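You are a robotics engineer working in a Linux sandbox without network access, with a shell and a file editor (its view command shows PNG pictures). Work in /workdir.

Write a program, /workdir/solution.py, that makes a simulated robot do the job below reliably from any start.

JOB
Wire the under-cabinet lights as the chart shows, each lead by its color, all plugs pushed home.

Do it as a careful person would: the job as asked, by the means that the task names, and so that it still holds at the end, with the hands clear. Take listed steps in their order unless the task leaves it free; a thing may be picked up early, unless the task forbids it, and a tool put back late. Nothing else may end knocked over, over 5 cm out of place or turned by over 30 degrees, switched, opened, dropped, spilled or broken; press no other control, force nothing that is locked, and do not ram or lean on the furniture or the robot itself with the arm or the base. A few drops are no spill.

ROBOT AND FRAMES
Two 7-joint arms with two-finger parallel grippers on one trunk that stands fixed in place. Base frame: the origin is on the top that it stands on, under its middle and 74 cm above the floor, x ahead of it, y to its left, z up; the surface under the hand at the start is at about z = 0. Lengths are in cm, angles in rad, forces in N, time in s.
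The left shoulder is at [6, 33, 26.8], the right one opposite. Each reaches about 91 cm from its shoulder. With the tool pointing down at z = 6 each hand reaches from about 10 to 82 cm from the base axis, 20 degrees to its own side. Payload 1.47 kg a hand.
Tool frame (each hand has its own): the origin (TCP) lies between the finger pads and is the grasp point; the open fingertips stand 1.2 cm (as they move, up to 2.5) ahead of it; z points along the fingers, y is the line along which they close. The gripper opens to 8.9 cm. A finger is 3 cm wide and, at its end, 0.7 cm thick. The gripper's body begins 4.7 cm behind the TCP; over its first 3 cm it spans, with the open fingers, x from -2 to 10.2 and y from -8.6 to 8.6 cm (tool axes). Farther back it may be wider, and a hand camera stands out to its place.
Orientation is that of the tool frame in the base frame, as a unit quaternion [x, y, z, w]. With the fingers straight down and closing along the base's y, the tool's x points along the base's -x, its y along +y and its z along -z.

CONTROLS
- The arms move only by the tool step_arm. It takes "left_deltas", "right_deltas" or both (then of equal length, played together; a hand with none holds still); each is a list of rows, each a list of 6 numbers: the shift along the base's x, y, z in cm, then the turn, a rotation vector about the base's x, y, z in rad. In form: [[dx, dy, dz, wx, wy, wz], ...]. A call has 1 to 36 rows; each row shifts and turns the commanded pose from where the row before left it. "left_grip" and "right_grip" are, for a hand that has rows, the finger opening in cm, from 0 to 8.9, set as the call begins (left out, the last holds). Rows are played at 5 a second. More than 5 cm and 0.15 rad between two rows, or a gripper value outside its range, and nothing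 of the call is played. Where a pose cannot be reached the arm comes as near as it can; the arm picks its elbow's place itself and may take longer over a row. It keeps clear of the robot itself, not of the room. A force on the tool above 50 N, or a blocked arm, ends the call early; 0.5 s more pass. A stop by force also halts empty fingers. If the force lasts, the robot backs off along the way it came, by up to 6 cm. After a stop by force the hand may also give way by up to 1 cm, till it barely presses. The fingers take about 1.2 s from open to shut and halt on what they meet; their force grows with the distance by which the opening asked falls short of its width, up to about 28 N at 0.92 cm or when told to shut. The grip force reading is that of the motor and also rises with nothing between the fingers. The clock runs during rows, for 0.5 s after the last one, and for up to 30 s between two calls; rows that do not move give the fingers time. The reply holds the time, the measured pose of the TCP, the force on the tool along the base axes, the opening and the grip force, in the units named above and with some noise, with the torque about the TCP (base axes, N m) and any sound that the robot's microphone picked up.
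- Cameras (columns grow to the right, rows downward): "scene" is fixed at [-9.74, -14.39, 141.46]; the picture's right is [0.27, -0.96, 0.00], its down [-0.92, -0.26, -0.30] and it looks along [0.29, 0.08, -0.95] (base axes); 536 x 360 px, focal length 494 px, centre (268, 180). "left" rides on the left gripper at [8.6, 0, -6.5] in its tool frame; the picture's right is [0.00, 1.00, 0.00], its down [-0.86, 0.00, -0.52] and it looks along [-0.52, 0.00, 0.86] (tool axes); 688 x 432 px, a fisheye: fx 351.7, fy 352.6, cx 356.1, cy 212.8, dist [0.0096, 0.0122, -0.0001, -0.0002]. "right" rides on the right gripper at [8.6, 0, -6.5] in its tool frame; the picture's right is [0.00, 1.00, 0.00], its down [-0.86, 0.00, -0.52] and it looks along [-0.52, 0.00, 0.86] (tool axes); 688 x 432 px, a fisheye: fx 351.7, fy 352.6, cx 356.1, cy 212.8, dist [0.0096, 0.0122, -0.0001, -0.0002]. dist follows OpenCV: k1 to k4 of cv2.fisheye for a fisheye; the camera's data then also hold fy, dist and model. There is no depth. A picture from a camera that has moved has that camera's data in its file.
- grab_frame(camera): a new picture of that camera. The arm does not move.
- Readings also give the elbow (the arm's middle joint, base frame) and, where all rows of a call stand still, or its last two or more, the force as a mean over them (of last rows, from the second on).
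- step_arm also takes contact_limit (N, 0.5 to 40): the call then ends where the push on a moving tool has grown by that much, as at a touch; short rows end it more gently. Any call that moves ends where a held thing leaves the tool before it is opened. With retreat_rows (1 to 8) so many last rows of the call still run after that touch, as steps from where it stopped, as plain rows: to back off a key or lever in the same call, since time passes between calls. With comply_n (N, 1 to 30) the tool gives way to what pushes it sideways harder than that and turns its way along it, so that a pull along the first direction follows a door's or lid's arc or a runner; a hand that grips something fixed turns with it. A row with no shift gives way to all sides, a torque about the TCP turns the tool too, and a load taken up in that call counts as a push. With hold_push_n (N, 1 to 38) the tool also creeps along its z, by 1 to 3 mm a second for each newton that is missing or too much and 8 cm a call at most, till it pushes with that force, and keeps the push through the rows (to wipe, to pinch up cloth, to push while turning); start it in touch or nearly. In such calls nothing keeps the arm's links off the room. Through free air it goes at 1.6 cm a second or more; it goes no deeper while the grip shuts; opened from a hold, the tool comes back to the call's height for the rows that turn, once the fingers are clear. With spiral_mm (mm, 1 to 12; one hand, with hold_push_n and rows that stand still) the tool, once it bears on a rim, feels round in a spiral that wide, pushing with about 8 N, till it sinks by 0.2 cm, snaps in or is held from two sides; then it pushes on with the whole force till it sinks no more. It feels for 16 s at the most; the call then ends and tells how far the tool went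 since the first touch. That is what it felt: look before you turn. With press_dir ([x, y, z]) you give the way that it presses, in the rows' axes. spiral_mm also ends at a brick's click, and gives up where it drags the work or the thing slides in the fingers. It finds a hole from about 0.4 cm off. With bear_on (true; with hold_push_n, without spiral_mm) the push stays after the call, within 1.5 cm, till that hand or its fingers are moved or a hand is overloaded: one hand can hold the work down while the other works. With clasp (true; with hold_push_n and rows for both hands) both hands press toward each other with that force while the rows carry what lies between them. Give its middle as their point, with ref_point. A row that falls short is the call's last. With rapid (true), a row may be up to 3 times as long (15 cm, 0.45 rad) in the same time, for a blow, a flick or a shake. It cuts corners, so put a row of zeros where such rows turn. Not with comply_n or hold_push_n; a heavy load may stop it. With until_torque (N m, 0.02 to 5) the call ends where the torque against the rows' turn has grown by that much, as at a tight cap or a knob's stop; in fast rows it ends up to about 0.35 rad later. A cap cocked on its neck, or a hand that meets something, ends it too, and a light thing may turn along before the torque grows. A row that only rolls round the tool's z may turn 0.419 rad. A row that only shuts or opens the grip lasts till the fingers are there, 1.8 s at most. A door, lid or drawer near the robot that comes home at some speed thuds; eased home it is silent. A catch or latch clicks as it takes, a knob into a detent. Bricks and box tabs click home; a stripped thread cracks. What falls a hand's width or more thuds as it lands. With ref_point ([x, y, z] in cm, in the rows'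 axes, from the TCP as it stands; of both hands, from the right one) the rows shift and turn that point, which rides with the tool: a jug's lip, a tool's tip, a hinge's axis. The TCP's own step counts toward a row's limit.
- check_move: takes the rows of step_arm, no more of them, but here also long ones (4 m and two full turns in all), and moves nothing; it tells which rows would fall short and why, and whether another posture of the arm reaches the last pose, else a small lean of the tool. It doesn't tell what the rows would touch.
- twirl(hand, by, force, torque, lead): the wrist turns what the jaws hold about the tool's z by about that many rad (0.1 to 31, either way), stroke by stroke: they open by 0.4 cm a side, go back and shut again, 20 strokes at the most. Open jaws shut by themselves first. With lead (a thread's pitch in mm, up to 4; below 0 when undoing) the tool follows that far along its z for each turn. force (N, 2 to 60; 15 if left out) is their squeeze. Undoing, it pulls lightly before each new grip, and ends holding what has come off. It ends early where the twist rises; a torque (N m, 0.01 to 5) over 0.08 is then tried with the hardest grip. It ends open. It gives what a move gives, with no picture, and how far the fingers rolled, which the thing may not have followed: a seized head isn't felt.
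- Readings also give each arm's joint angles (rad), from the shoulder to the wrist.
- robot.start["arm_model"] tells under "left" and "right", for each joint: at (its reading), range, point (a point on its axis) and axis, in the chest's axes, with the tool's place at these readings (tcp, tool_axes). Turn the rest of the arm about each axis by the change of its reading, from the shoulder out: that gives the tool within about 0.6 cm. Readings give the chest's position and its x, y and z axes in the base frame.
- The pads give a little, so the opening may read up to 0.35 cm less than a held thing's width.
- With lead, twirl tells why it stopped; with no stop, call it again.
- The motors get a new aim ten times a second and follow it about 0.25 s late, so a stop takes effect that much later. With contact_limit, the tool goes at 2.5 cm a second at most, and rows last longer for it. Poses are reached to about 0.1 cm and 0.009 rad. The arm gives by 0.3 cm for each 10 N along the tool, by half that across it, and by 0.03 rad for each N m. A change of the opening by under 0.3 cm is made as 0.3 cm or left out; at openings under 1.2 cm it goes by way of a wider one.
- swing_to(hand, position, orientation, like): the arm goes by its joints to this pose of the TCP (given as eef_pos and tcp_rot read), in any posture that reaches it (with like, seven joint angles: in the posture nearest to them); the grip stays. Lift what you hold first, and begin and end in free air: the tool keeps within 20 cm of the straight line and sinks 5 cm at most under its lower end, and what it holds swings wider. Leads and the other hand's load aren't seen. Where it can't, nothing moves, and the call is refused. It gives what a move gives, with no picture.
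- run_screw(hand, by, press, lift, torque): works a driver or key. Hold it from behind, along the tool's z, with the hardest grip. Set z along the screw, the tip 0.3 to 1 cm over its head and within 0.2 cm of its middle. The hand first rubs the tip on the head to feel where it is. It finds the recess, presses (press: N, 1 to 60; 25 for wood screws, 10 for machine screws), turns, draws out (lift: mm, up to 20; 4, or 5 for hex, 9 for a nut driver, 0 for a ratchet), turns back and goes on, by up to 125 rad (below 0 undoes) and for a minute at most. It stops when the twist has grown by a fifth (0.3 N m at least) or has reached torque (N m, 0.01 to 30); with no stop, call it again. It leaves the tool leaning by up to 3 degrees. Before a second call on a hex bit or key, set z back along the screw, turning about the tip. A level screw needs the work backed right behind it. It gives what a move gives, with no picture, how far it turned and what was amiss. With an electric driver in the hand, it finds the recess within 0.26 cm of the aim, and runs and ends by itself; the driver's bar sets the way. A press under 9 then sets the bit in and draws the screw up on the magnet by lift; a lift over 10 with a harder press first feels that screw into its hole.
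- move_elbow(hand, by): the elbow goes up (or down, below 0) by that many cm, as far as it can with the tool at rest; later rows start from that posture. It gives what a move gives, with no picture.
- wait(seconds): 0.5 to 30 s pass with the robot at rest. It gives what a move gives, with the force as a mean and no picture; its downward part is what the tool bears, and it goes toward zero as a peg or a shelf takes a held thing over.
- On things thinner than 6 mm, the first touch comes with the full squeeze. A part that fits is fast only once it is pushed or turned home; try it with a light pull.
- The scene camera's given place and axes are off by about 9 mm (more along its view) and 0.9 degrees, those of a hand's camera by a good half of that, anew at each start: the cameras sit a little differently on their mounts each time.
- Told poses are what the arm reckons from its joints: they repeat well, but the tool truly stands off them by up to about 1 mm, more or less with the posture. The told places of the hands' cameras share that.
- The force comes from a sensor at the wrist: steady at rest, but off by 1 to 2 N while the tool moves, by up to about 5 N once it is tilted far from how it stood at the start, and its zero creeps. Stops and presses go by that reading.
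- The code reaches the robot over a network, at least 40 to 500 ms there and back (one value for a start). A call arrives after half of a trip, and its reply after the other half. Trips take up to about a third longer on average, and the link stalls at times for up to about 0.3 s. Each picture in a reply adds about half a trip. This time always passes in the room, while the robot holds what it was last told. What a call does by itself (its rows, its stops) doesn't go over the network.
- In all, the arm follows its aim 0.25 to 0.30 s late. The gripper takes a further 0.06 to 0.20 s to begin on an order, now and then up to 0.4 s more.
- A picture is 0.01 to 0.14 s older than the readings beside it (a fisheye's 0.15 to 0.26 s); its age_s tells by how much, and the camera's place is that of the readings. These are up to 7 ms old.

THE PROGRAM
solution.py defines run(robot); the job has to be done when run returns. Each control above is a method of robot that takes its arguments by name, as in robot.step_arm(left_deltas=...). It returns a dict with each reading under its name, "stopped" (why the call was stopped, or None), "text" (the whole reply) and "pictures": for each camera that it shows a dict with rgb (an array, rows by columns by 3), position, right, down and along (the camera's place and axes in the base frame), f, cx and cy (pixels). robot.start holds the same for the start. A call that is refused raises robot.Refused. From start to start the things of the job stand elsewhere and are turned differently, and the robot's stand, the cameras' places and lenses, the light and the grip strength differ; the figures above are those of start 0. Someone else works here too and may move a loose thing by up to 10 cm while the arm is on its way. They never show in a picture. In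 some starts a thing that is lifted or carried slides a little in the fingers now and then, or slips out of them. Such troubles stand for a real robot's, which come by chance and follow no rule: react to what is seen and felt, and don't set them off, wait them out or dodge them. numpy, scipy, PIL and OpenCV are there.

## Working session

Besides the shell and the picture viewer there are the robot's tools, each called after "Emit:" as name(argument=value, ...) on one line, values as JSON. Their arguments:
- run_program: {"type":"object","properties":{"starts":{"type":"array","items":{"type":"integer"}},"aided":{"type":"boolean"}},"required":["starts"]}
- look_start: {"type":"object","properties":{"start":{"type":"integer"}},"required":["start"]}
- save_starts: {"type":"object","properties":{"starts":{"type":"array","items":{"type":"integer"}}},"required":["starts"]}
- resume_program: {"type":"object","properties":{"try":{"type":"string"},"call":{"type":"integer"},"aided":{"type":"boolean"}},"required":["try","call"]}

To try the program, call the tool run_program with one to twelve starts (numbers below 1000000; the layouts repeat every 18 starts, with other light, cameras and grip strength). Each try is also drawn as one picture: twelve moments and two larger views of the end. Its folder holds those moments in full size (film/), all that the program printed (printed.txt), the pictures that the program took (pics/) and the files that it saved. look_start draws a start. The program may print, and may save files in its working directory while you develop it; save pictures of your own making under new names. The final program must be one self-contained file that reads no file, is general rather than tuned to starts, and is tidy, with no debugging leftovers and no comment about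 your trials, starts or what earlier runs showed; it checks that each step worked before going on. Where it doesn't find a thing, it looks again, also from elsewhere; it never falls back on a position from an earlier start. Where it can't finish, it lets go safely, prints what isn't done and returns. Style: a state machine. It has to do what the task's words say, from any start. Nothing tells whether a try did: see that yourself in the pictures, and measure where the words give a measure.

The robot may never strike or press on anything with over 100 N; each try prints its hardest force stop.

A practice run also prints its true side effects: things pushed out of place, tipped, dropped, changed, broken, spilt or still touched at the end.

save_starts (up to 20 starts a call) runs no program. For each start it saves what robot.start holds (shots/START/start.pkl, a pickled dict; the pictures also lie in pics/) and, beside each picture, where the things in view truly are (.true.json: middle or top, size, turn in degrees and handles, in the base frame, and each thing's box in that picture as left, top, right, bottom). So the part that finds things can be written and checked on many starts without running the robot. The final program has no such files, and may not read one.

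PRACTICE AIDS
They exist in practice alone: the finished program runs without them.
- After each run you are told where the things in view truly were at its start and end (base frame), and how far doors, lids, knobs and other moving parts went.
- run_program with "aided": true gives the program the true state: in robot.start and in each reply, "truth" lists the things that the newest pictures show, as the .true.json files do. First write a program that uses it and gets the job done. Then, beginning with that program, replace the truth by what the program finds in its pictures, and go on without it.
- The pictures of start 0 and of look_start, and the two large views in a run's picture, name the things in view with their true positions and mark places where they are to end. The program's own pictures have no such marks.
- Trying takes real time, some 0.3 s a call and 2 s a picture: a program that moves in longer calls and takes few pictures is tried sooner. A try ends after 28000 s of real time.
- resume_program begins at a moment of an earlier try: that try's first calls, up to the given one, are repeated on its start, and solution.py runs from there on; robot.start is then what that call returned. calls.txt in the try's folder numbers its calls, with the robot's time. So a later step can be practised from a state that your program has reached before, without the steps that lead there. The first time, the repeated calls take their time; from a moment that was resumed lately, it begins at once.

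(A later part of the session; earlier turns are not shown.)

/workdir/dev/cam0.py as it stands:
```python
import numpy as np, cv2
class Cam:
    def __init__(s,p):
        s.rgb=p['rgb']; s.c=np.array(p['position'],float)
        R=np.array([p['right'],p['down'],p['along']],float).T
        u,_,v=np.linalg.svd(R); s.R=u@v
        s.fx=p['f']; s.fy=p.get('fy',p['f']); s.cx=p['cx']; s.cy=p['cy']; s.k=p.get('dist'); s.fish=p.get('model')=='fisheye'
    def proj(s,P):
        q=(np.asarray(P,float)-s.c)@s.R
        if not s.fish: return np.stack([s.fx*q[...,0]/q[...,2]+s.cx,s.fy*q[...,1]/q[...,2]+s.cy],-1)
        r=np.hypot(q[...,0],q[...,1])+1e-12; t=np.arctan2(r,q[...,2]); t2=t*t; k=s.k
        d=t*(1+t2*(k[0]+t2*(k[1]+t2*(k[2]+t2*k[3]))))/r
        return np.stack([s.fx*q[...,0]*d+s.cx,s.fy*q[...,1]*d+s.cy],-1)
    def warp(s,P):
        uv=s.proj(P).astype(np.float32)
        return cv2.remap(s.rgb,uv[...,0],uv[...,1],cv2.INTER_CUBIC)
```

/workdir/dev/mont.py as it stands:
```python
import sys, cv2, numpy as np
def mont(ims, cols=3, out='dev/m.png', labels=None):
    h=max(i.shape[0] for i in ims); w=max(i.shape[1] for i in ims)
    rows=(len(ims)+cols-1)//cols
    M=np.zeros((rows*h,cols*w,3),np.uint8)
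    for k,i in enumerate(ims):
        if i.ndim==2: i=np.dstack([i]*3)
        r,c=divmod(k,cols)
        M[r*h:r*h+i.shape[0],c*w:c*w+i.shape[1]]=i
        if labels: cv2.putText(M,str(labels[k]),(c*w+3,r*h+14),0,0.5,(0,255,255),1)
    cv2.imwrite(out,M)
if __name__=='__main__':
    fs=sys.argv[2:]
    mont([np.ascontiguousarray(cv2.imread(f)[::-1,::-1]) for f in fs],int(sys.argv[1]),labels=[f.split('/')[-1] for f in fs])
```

View /workdir/dev/m.png

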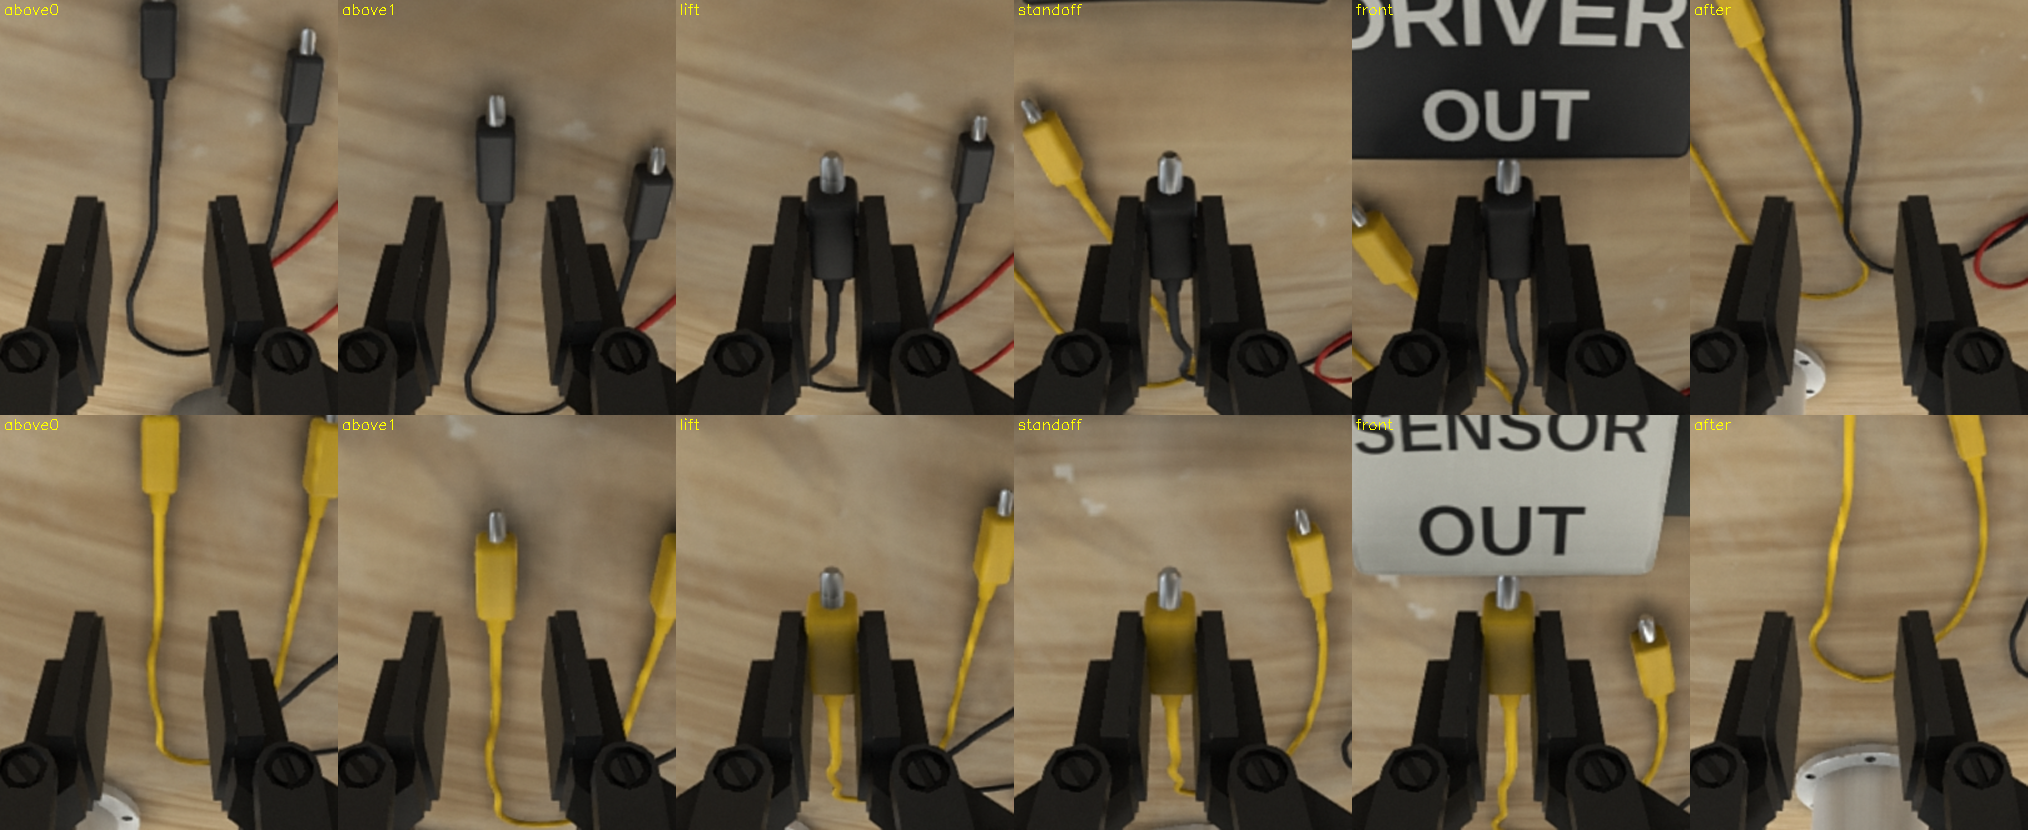

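Emit:
save_starts(starts=[100,101,102,103,104,105,106,107,108,109,110,111,112,113,114,115,116,117,118,119])

```text
shots/100: start.pkl, pics/000_scene.true.json, pics/000_right.true.json, pics/000_left.true.json
shots/101: start.pkl, pics/000_scene.true.json, pics/000_right.true.json, pics/000_left.true.json
shots/102: start.pkl, pics/000_scene.true.json, pics/000_right.true.json, pics/000_left.true.json
shots/103: start.pkl, pics/000_scene.true.json, pics/000_right.true.json, pics/000_left.true.json
shots/104: start.pkl, pics/000_scene.true.json, pics/000_right.true.json, pics/000_left.true.json
shots/105: start.pkl, pics/000_scene.true.json, pics/000_right.true.json, pics/000_left.true.json
shots/106: start.pkl, pics/000_scene.true.json, pics/000_right.true.json, pics/000_left.true.json
shots/107: start.pkl, pics/000_scene.true.json, pics/000_right.true.json, pics/000_left.true.json
shots/108: start.pkl, pics/000_scene.true.json, pics/000_right.true.json, pics/000_left.true.json
shots/109: start.pkl, pics/000_scene.true.json, pics/000_right.true.json, pics/000_left.true.json
shots/110: start.pkl, pics/000_scene.true.json, pics/000_right.true.json, pics/000_left.true.json
shots/111: start.pkl, pics/000_scene.true.json, pics/000_right.true.json, pics/000_left.true.json
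shots/112: start.pkl, pics/000_scene.true.json, pics/000_right.true.json, pics/000_left.true.json
shots/113: start.pkl, pics/000_scene.true.json, pics/000_right.true.json, pics/000_left.true.json
shots/114: start.pkl, pics/000_scene.true.json, pics/000_right.true.json, pics/000_left.true.json
shots/115: start.pkl, pics/000_scene.true.json, pics/000_right.true.json, pics/000_left.true.json
shots/116: start.pkl, pics/000_scene.true.json, pics/000_right.true.json, pics/000_left.true.json
shots/117: start.pkl, pics/000_scene.true.json, pics/000_right.true.json, pics/000_left.true.json
shots/118: start.pkl, pics/000_scene.true.json, pics/000_right.true.json, pics/000_left.true.json
shots/119: start.pkl, pics/000_scene.true.json, pics/000_right.true.json, pics/000_left.true.json
```

```bash
cd /workdir
python3 - <<'EOF'
import sys; sys.path.insert(0,'dev')
from cam0 import *; from mont import mont
import pickle, json, glob, os
np.set_printoptions(precision=2, suppress=True, linewidth=200)
S={}; W=[]; tiles=[]
for f in sorted(glob.glob('shots/*/start.pkl')):
    d=pickle.load(open(f,'rb'))
    for h in ('left','right'):
        c=Cam(d['pictures'][h]); rgb=c.rgb
        X,Y=np.meshgrid(np.arange(25,40,0.3),np.arange(c.c[1]-20,c.c[1]+20,0.3)); P=np.dstack([X,Y,0*X])
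        uv=c.proj(P); ok=(uv[...,1]>2)&(uv[...,1]<240)
        if ok.sum()<200: continue
        wood=np.median(c.warp(P)[ok],0); W.append(wood)
        for t in json.load(open(os.path.dirname(f)+f'/pics/000_{h}.true.json'))['things']:
            if 'plug' not in t['name']: continue
            l,tp,r,b=t['box']
            if tp<6 or l<30 or r>650: continue
            px=cv2.GaussianBlur(rgb,(0,0),1)[max(tp-3,0):b+3,l-3:r+3].reshape(-1,3).astype(float)
            n=np.log((px+4)/(wood+4)); col=t['name'].split()[0]
            key={'yellow':n[:,1]-n[:,2],'red':n[:,0]-n[:,1],'blue':n[:,2]-n[:,0],'green':n[:,1]-n[:,0],'black':-n.max(1)}[col]
            S.setdefault(col,[]).append(np.median(n[np.argsort(-key)[:60]],0))
W=np.array(W); print('wood',np.percentile(W,[0,5,50,95,100],axis=0), 'r/b',np.percentile(W[:,0]/W[:,2],[0,5,50,95,100]))
for k,v in S.items():
    v=np.array(v); f=np.c_[v[:,0]-v[:,1],v[:,2]-v[:,1],v.mean(1)]
    print(k,len(v),'r-g',np.percentile(f[:,0],[1,10,50,90,99]),'b-g',np.percentile(f[:,1],[1,10,50,90,99]),'lum',np.percentile(f[:,2],[1,10,50,90,99]))
EOF
```

```text
Traceback (most recent call last):
  File "<stdin>", line 16, in <module>
KeyError: 'box'
```

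```bash
cd /workdir; python3 - <<'EOF'
import sys; sys.path.insert(0,'dev')
from cam0 import *; from mont import mont
import pickle, json, glob, os
np.set_printoptions(precision=2, suppress=True, linewidth=200)
S={}; W=[]; tiles=[]
for f in sorted(glob.glob('shots/*/start.pkl')):
    d=pickle.load(open(f,'rb'))
    for h in ('left','right'):
        c=Cam(d['pictures'][h]); rgb=c.rgb
        X,Y=np.meshgrid(np.arange(25,40,0.3),np.arange(c.c[1]-20,c.c[1]+20,0.3)); P=np.dstack([X,Y,0*X])
        uv=c.proj(P); ok=(uv[...,1]>2)&(uv[...,1]<240)
        if ok.sum()<200: continue
        wood=np.median(c.warp(P)[ok],0); W.append(wood); tiles.append((wood.sum(),wood[0]/wood[2],rgb))
        for t in json.load(open(os.path.dirname(f)+f'/pics/000_{h}.true.json'))['things']:
            if 'plug' not in t['name'] or 'box' not in t: continue
            l,tp,r,b=t['box']
            if tp<6 or l<30 or r>650: continue
            px=cv2.GaussianBlur(rgb,(0,0),1)[max(tp-3,0):b+3,l-3:r+3].reshape(-1,3).astype(float)
            n=np.log((px+4)/(wood+4)); col=t['name'].split()[0]
            key={'yellow':n[:,1]-n[:,2],'red':n[:,0]-n[:,1],'blue':n[:,2]-n[:,0],'green':n[:,1]-n[:,0],'black':-n.max(1)}[col]
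            S.setdefault(col,[]).append(np.median(n[np.argsort(-key)[:60]],0))
W=np.array(W); print('wood',np.percentile(W,[0,5,50,95,100],axis=0), 'r/b',np.percentile(W[:,0]/W[:,2],[0,5,50,95,100]))
for k,v in S.items():
    v=np.array(v); f=np.c_[v[:,0]-v[:,1],v[:,2]-v[:,1],v.mean(1)]
    print(k,len(v),'r-g',np.percentile(f[:,0],[1,10,50,90,99]),'b-g',np.percentile(f[:,1],[1,10,50,90,99]),'lum',np.percentile(f[:,2],[1,10,50,90,99]))
a=sorted(tiles,key=lambda t:t[0]); b=sorted(tiles,key=lambda t:t[1])
mont([t[2][:260,:,::-1][::-1,::-1].copy() for t in (a[0],a[1],a[-1],b[0],b[-1],a[-2])],3)
EOF
```

```text
wood [[120.    98.    72.  ]
 [131.6  113.95  86.65]
 [163.   139.   106.  ]
 [191.7  163.7  127.  ]
 [210.   176.   144.  ]] r/b [1.32 1.41 1.53 1.67 1.73]
yellow 41 r-g [0.04 0.05 0.07 0.1  0.12] b-g [-1.31 -1.25 -1.2  -1.14 -1.07] lum [-0.53 -0.44 -0.24 -0.2  -0.18]
red 94 r-g [0.93 0.96 1.01 1.06 1.1 ] b-g [-0.01  0.04  0.1   0.14  0.16] lum [-1.13 -0.99 -0.7  -0.56 -0.48]
blue 83 r-g [-0.68 -0.65 -0.62 -0.58 -0.55] b-g [0.78 0.79 0.81 0.84 0.87] lum [-0.68 -0.61 -0.5  -0.41 -0.36]
green 52 r-g [-1.   -0.98 -0.93 -0.91 -0.89] b-g [-0.41 -0.4  -0.38 -0.34 -0.33] lum [-0.77 -0.67 -0.56 -0.48 -0.45]
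black 64 r-g [-0.13 -0.11 -0.06 -0.01  0.01] b-g [0.03 0.05 0.13 0.2  0.22] lum [-1.57 -1.52 -1.22 -1.02 -0.97]
```

View /workdir/dev/m.png

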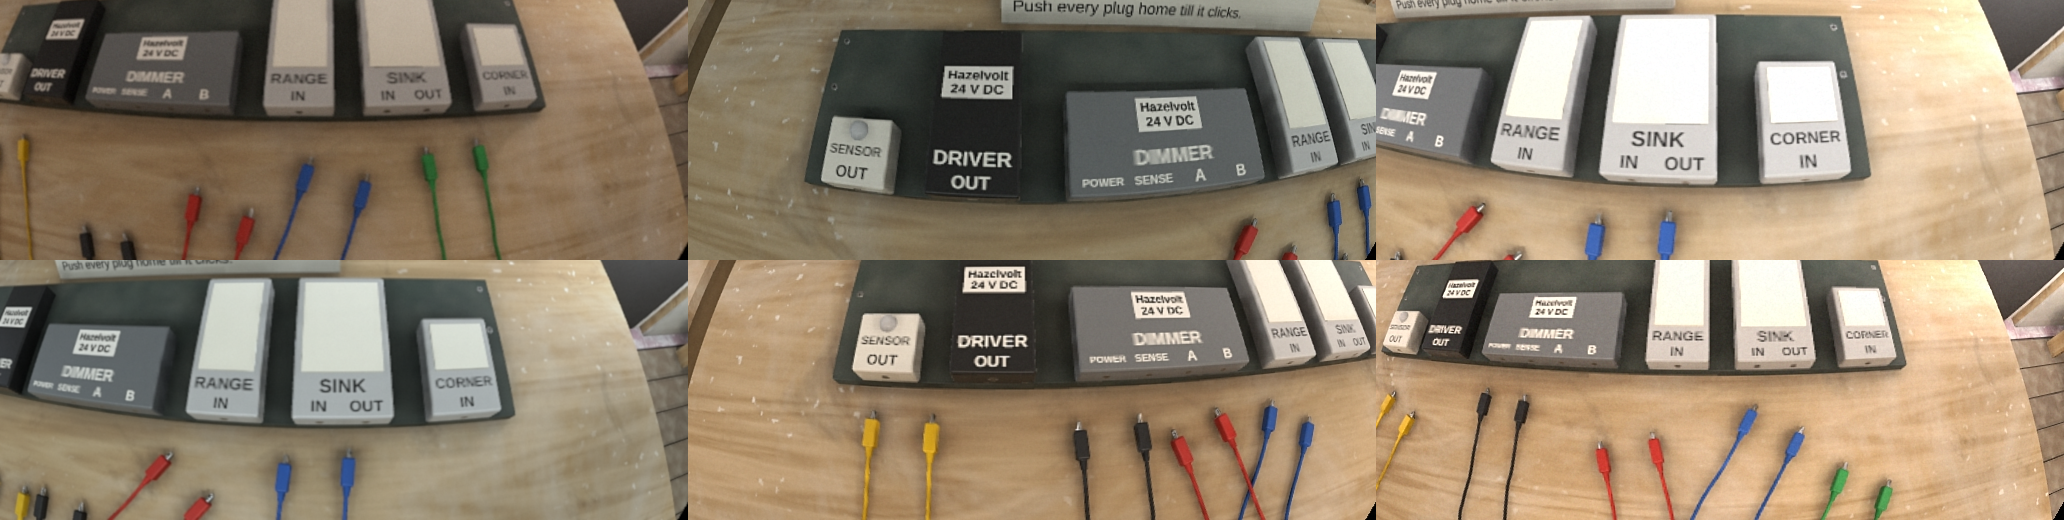

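```bash
cd /workdir; ls; ls dev runs; cat dev/cal1.py; cat dev/sock1.py
```

```text
dev
pics
runs
shots
solution.py
start0
dev:
base0.py
cal1.py
cam0.py
fix1.pkl
hands0.png
hands1.png
hands2.png
m.png
m1.png
m2.png
mont.py
scenes0.png
scenes1.png
scenes2.png
sock1.py

runs:
002_start1
003_start0
004_start10
004_start3
004_start5
004_start6
005_start3
006_start3
007_start3
import numpy as np, cv2, pickle, time
from scipy.spatial.transform import Rotation as Rot
from scipy.optimize import least_squares

class View:
    """picture + camera, with mount correction (6-vector in camera axes)"""
    def __init__(s, p, fix=None):
        s.rgb = p['rgb']
        u, _, v = np.linalg.svd(np.array([p['right'], p['down'], p['along']], float).T)
        s.R0, s.c0 = u @ v, np.array(p['position'], float)
        s.f = np.array([p['f'], p.get('fy', p['f'])]); s.pp = np.array([p['cx'], p['cy']], float)
        s.k = np.array(p['dist'], float)
        s.set(np.zeros(6) if fix is None else fix)
    def set(s, fix):
        s.c = s.c0 + s.R0 @ fix[:3]; s.R = s.R0 @ Rot.from_rotvec(fix[3:6]).as_matrix()
    def proj(s, P):
        q = (np.asarray(P, float) - s.c) @ s.R
        r = np.hypot(q[..., 0], q[..., 1]) + 1e-12; t = np.arctan2(r, q[..., 2]); t2 = t * t; k = s.k
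        d = t * (1 + t2 * (k[0] + t2 * (k[1] + t2 * (k[2] + t2 * k[3])))) / r
        return q[..., :2] * d[..., None] * s.f + s.pp
    def local(s, uv):
        m = (np.asarray(uv, float) - s.pp) / s.f
        d = np.linalg.norm(m, axis=-1) + 1e-12; t = d.copy(); k = s.k
        for _ in range(6):
            t2 = t * t; t = d / (1 + t2 * (k[0] + t2 * (k[1] + t2 * (k[2] + t2 * k[3]))))
        return np.concatenate([m * (np.sin(t) / d)[..., None], np.cos(t)[..., None]], -1)
    def rays(s, uv): return s.local(uv) @ s.R.T
    def warp(s, P, img=None, interp=cv2.INTER_CUBIC):
        uv = s.proj(P).astype(np.float32)
        return cv2.remap(s.rgb if img is None else img, uv[..., 0], uv[..., 1], interp)
    def valid(s):
        h, w = s.rgb.shape[:2]
        v, u = np.mgrid[:h, :w]
        m = (u > 8) & (u < w - 9) & (v > 4) & (v < h - 5) & (np.hypot(u - s.pp[0], v - s.pp[1]) < 365)
        m &= ~((v > 245) & (np.abs(u - s.pp[0]) > 85) & (np.abs(u - s.pp[0]) < 200 + (v - 245) * 0.8))
        return m.astype(np.uint8)

def tracks(views, anchor, res=0.07):
    xs = np.arange(anchor[0] + 16, anchor[0] - 16, -res); ys = np.arange(anchor[1] + 24, anchor[1] - 24, -res)
    X, Y = np.meshgrid(xs, ys, indexing='ij'); P = np.dstack([X, Y, np.full_like(X, 3.0)])
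    tops, masks = [], []
    for v in views:
        g = cv2.cvtColor(v.rgb, cv2.COLOR_RGB2GRAY).astype(np.float32)
        tops.append(cv2.GaussianBlur(v.warp(P, g), (0, 0), 1.0)); masks.append(cv2.erode(v.warp(P, v.valid(), cv2.INTER_NEAREST), np.ones((25, 25), np.uint8)))
    pts = cv2.goodFeaturesToTrack(tops[0], 250, 0.002, 14, mask=masks[0], blockSize=13)[:, 0].astype(int)
    w, S = 11, 34
    obs = np.full((len(pts), len(views), 2), np.nan)
    world = lambda c, r: np.array([xs[0] - r * res, ys[0] - c * res, 3.0])
    for i, (c, r) in enumerate(pts):
        if min(c, r) < w + S or r >= len(xs) - w - S or c >= len(ys) - w - S: continue
        T = tops[0][r - w:r + w + 1, c - w:c + w + 1]
        obs[i, 0] = views[0].proj(world(c, r))
        for j in range(1, len(views)):
            sc = cv2.matchTemplate(tops[j][r - w - S:r + w + S + 1, c - w - S:c + w + S + 1], T, cv2.TM_CCOEFF_NORMED)
            a, b = np.unravel_index(sc.argmax(), sc.shape)
            if sc[a, b] < 0.88 or not (0 < a < 2 * S and 0 < b < 2 * S) or not masks[j][r + a - S, c + b - S]: continue
            N = sc[a - 1:a + 2, b - 1:b + 2].astype(float)
            gr = np.array([N[2, 1] - N[0, 1], N[1, 2] - N[1, 0]]) / 2
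            hxy = (N[2, 2] + N[0, 0] - N[0, 2] - N[2, 0]) / 4
            Hs = np.array([[N[2, 1] + N[0, 1] - 2 * N[1, 1], hxy], [hxy, N[1, 2] + N[1, 0] - 2 * N[1, 1]]])
            if np.linalg.eigvalsh(Hs)[1] > -0.004: continue
            da, db = -np.linalg.solve(Hs, gr)
            if max(abs(da), abs(db)) < 1: obs[i, j] = views[j].proj(world(c + b - S + db, r + a - S + da))
    return obs[np.isfinite(obs[..., 0]).sum(1) >= 4]

def solve(views, obs):
    seen = np.isfinite(obs[..., 0])
    loc = np.stack([v.local(np.nan_to_num(obs[:, j])) for j, v in enumerate(views)], 1)
    W = seen.astype(float)
    def miss(fix):
        for v in views: v.set(fix)
        d = np.stack([loc[:, j] @ v.R.T for j, v in enumerate(views)], 1); c = np.array([v.c for v in views])
        Q = (np.eye(3) - d[..., None] * d[..., None, :])
        A = (Q * W[..., None, None]).sum(1) + 1e-9 * np.eye(3); b = (np.einsum('pjab,jb->pja', Q, c) * W[..., None]).sum(1)
        X = np.linalg.solve(A, b[..., None])[..., 0]
        e = X[:, None] - c
        return np.einsum('pjab,pjb->pja', Q, e) / np.linalg.norm(e, axis=-1, keepdims=True) * 350, X
    fix = np.zeros(6)
    for sc in (8, 4, 2, 1, 0.7, 0.5, 0.5):
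        f = lambda x: np.r_[(miss(x)[0] * np.sqrt(W)[..., None]).ravel(), x[:3] / 1.0, x[3:] / 0.02]
        fix = least_squares(f, fix, x_scale=[1, 1, 1, .03, .03, .03], max_nfev=6).x
        e, X = miss(fix); e = np.linalg.norm(e, axis=-1)
        W = seen / (1 + (e / sc) ** 2) ** 2 + 1e-6 * seen
    return fix, e[seen], X, W

if __name__ == '__main__':
    np.set_printoptions(precision=3, suppress=True, linewidth=200)
    out = {}
    for s, yc, xf in ((3, 2, 43), (6, -8, 43), (10, -3, 38), (5, 12, 43)):
        log = pickle.load(open(f'runs/004_start{s}/log.pkl', 'rb'))
        for h, sg in (('left', 1), ('right', -1)):
            t = time.time()
            V = [View(e['pic']) for e in log if e['hand'] == h and e['name'].startswith('cal')]
            obs = tracks(V, (xf, yc + 20 * sg)); fix, e, X, W = solve(V, obs)
            good = W.sum(1) > 3
            z = X[good, 2]
            print(s, h, len(obs), fix[:3], np.degrees(fix[3:]), 'med', np.median(e).round(2), (e < 1).mean().round(2), 'z0', np.median(z[z < 0.4]).round(3), (z < 0.4).sum(), 'ztop', np.median(z[z > 3]).round(2), round(time.time() - t, 1))
            out[s, h] = fix
    pickle.dump(out, open('dev/fix1.pkl', 'wb'))
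import sys; sys.path.insert(0,'dev')
from mont import mont
from cal1 import *
def ring_score(img,res,r=0.33):
    g=np.log(img.astype(np.float32)+12); g=cv2.GaussianBlur(g,(0,0),0.045/res)
    out=[]
    for a in np.arange(16)*np.pi/8:
        sh=lambda rr: cv2.warpAffine(g,np.float32([[1,0,rr/res*np.cos(a)],[0,1,rr/res*np.sin(a)]]),g.shape[::-1],flags=cv2.INTER_LINEAR|cv2.WARP_INVERSE_MAP,borderMode=cv2.BORDER_REPLICATE)
        out.append(sh(r+0.08)-sh(r-0.1))
    out=np.array(out)
    return np.sort(out,0)[:6].mean(0)
if __name__=='__main__':
    np.set_printoptions(precision=2, suppress=True, linewidth=200)
    F=pickle.load(open('dev/fix1.pkl','rb'))
    for s,yc,xf in ((3,2,43),(6,-8,43),(10,-3,38)):
        log=pickle.load(open(f'runs/004_start{s}/log.pkl','rb'))
        for h in ('left','right'):
            det=[]
            for e in log:
                if e['hand']==h and (e['name'].startswith('sock') or e['name'] in('cal5','cal0')):
                    v=View(e['pic'],F[s,h]); res=0.03
                    zs=np.arange(3.9,1.9,-res); ys=np.arange(yc+40,yc-40,-res)
                    Z,Y=np.meshgrid(zs,ys,indexing='ij'); P=np.dstack([np.full_like(Z,xf-0.5),Y,Z])
                    sc=ring_score(v.warp(P,cv2.cvtColor(v.rgb,cv2.COLOR_RGB2GRAY)),res)
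                    mx=cv2.dilate(sc,np.ones((41,41)))
                    for r,c in zip(*np.nonzero((sc==mx)&(sc>0.09))):
                        d=P[r,c]-v.c
                        if abs(d[1])<18: det.append((P[r,c],v.c,d/np.linalg.norm(d),sc[r,c],e['name']))
            det.sort(key=lambda d:-d[0][1]); groups=[]
            for d in det:
                if groups and abs(groups[-1][-1][0][1]-d[0][1])<1: groups[-1].append(d)
                else: groups.append([d])
            print(s,h)
            for g in groups:
                if len(g)<3: continue
                Q=[np.eye(3)-np.outer(d[2],d[2]) for d in g]; X=np.linalg.solve(sum(Q),sum(q@d[1] for q,d in zip(Q,g)))
                print('   ',X-[xf,yc,0],len(g),'res',max(np.linalg.norm(q@(X-d[1])) for q,d in zip(Q,g)).round(2),'sc',min(d[3] for d in g).round(2),max(d[3] for d in g).round(2))
```

```bash
cd /workdir; cat dev/base0.py; cat dev/cam0.py; cat dev/mont.py; sed -n '/^def run/,$p' solution.py
```

```text
import numpy as np, pickle, cv2
from scipy.spatial.transform import Rotation as Rot

DOWN = Rot.from_quat([0, 1, 0, 0])
MOUNT = np.array([8.6, 0, -6.5])
ALONG = np.array([-0.516, 0, 0.8566])
def att(yaw=0, pitch=0, roll=0):
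    return Rot.from_euler('ZYX', [yaw, -pitch, roll]) * DOWN

class Rig:
    def __init__(s, robot):
        s.r = robot; s.st = robot.start; s.log = []
    def pose(s, h):
        return np.array(s.st[h + '_eef_pos']), Rot.from_quat(s.st[h + '_tcp_rot'])
    def go(s, goals, grip=None, step=3.0, rest=2, **kw):
        n = 1; D = {}
        for h, (p, R) in goals.items():
            p0, R0 = s.pose(h)
            d = np.array(p) - p0; w = (R * R0.inv()).as_rotvec()
            D[h] = np.r_[d, w]
            n = int(max(n, np.ceil(np.linalg.norm(d) / step), np.ceil(np.linalg.norm(w) / 0.12)))
        a = {h + '_deltas': [list(D[h] / n)] * n + [[0] * 6] * rest for h in D}
        if grip is not None:
            for h in D: a[h + '_grip'] = grip
        s.st = s.r.step_arm(**a, **kw)
        for h, (p, R) in goals.items():
            p1, R1 = s.pose(h)
            e = np.linalg.norm(p1 - p); er = (R * R1.inv()).magnitude()
            if e > 0.3 or er > 0.02 or s.st['stopped']: print('short', h, np.round(p, 2), p1, round(er, 3), s.st['stopped'])
        return s.st
    def show(s, h, tag=''):
        st = s.st
        print(tag, st['time_s'], st[h + '_eef_pos'], 'F', st.get(h + '_mean force', st[h + '_contact_force']), 'M', st[h + '_moment'], 'gap', st[h + '_finger_gap'], st[h + '_grip_force'], 'stop', (st['stopped'] or '')[:14], st.get('heard'))
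    def snap(s, h, name):
        r = s.r.grab_frame(camera=h)
        s.log.append(dict(name=name, hand=h, pic=r['pictures'][h], pos=s.pose(h)[0], quat=s.pose(h)[1].as_quat(), truth=r.get('truth'), gap=s.st[h+'_finger_gap'], joints=s.st[h+'_joint angles']))
        return s.log[-1]
    def save(s):
        pickle.dump(s.log, open('log.pkl', 'wb'))
import numpy as np, cv2
class Cam:
    def __init__(s,p):
        s.rgb=p['rgb']; s.c=np.array(p['position'],float)
        R=np.array([p['right'],p['down'],p['along']],float).T
        u,_,v=np.linalg.svd(R); s.R=u@v
        s.fx=p['f']; s.fy=p.get('fy',p['f']); s.cx=p['cx']; s.cy=p['cy']; s.k=p.get('dist'); s.fish=p.get('model')=='fisheye'
    def proj(s,P):
        q=(np.asarray(P,float)-s.c)@s.R
        if not s.fish: return np.stack([s.fx*q[...,0]/q[...,2]+s.cx,s.fy*q[...,1]/q[...,2]+s.cy],-1)
        r=np.hypot(q[...,0],q[...,1])+1e-12; t=np.arctan2(r,q[...,2]); t2=t*t; k=s.k
        d=t*(1+t2*(k[0]+t2*(k[1]+t2*(k[2]+t2*k[3]))))/r
        return np.stack([s.fx*q[...,0]*d+s.cx,s.fy*q[...,1]*d+s.cy],-1)
    def warp(s,P):
        uv=s.proj(P).astype(np.float32)
        return cv2.remap(s.rgb,uv[...,0],uv[...,1],cv2.INTER_CUBIC)
import sys, cv2, numpy as np
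def mont(ims, cols=3, out='dev/m.png', labels=None):
    h=max(i.shape[0] for i in ims); w=max(i.shape[1] for i in ims)
    rows=(len(ims)+cols-1)//cols
    M=np.zeros((rows*h,cols*w,3),np.uint8)
    for k,i in enumerate(ims):
        if i.ndim==2: i=np.dstack([i]*3)
        r,c=divmod(k,cols)
        M[r*h:r*h+i.shape[0],c*w:c*w+i.shape[1]]=i
        if labels: cv2.putText(M,str(labels[k]),(c*w+3,r*h+14),0,0.5,(0,255,255),1)
    cv2.imwrite(out,M)
if __name__=='__main__':
    fs=sys.argv[2:]
    mont([np.ascontiguousarray(cv2.imread(f)[::-1,::-1]) for f in fs],int(sys.argv[1]),labels=[f.split('/')[-1] for f in fs])
def run(robot):
    g = Rig(robot); h = 'left'
    def rows(d, n, **kw):
        g.st = robot.step_arm(**{h + '_deltas': [list(np.array(d) / n) + [0, 0, 0]] * n}, **kw)
    def exact(p, R):
        for _ in range(2): g.go({h: (p, R)})
    def tr(col, name='t'):
        e = g.snap(h, name); print('      ', [(t['centre'], t['yaw'], t['tilt']) for t in e['truth'] if t['name'] == col + ' plug'])
    PI = np.pi
    g.go({'right': ([35, -38, 28], att(-1.5)), 'left': ([35, 20, 26], att(1.5))})
    g.go({'right': ([35, -45, 26], att(-PI)), 'left': ([32, 15, 24], att(PI))}); print(g.st['left_joint angles'], g.st['right_joint angles'], g.st['left_elbow'], g.st['right_elbow'])
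    g.snap(h, 'over')
    g.go({'left': ([34, 15, 10], att(PI))})
    p0 = g.pose(h)[0]
    for x in (14, 18, 21, 24, 27, 30, 40):
        line = ''
        for y in range(60, -41, -5):
            r = robot.check_move(left_deltas=[[x - p0[0], y - p0[1], 0, 0, 0, 0], [0, 0, 2.7 - p0[2], 0, 0, 0]])['text']
            line += '.' if 'every' in r else 'B' if 'body' in r else 'X'
            if 'every' not in r and x == 21 and y in (30, -40): print(r)
        print(x, line)
    g.go({h: ([33, 15, 10], att(PI))}, grip=2.6)
    for col, c, a, ys in (('black', [26.5, 15.6, 0], 20, 24.5), ('yellow', [34.1, 34.9, 0], 20, 34.5)):
        a = np.radians(a); u = np.array([np.cos(a), np.sin(a), 0]); c = np.array(c)
        R = att(a + PI); p = c - 0.6 * u
        g.go({h: (p - 3 * u + [0, 0, 9], R)}); tr(col, 'above0')
        g.go({h: (p + [0, 0, 6], R)}); g.snap(h, 'above1')
        exact(p + [0, 0, 2.7], R)
        g.go({h: (p + [0, 0, 2.7], R)}, grip=0, rest=6); g.show(h, 'grip')
        g.go({h: (p + [0, 0, 8], R)}); tr(col, 'lift')
        S = np.array([42.4, ys, 3.27]); tip = np.array([2.9, 0, -2.1])
        g.go({h: (S - tip - [3, 0, -3], att(PI))}); tr(col, 'standoff')
        exact(S - tip - [0.5, 0, 0], att(PI)); tr(col, 'front'); print(g.st['left_joint angles'], g.st['left_elbow'])
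        rows([0, 0, 0], 4, hold_push_n=24, spiral_mm=5, press_dir=[1, 0, 0]); g.show(h, 'spiral'); print([l for l in g.st['text'].split('\n') if l.startswith(('the', 'stop'))])
        rows([0, 0, 0], 3); g.show(h, 'rest')
        p = g.pose(h)[0]
        g.go({h: (p, att(PI))}, grip=2.6, rest=5); g.show(h, 'open')
        g.go({h: (p + [0, 0, 6], att(PI))}); g.go({h: (p + [-8, 0, 8], att(PI))}); tr(col, 'after')
    g.save()
```

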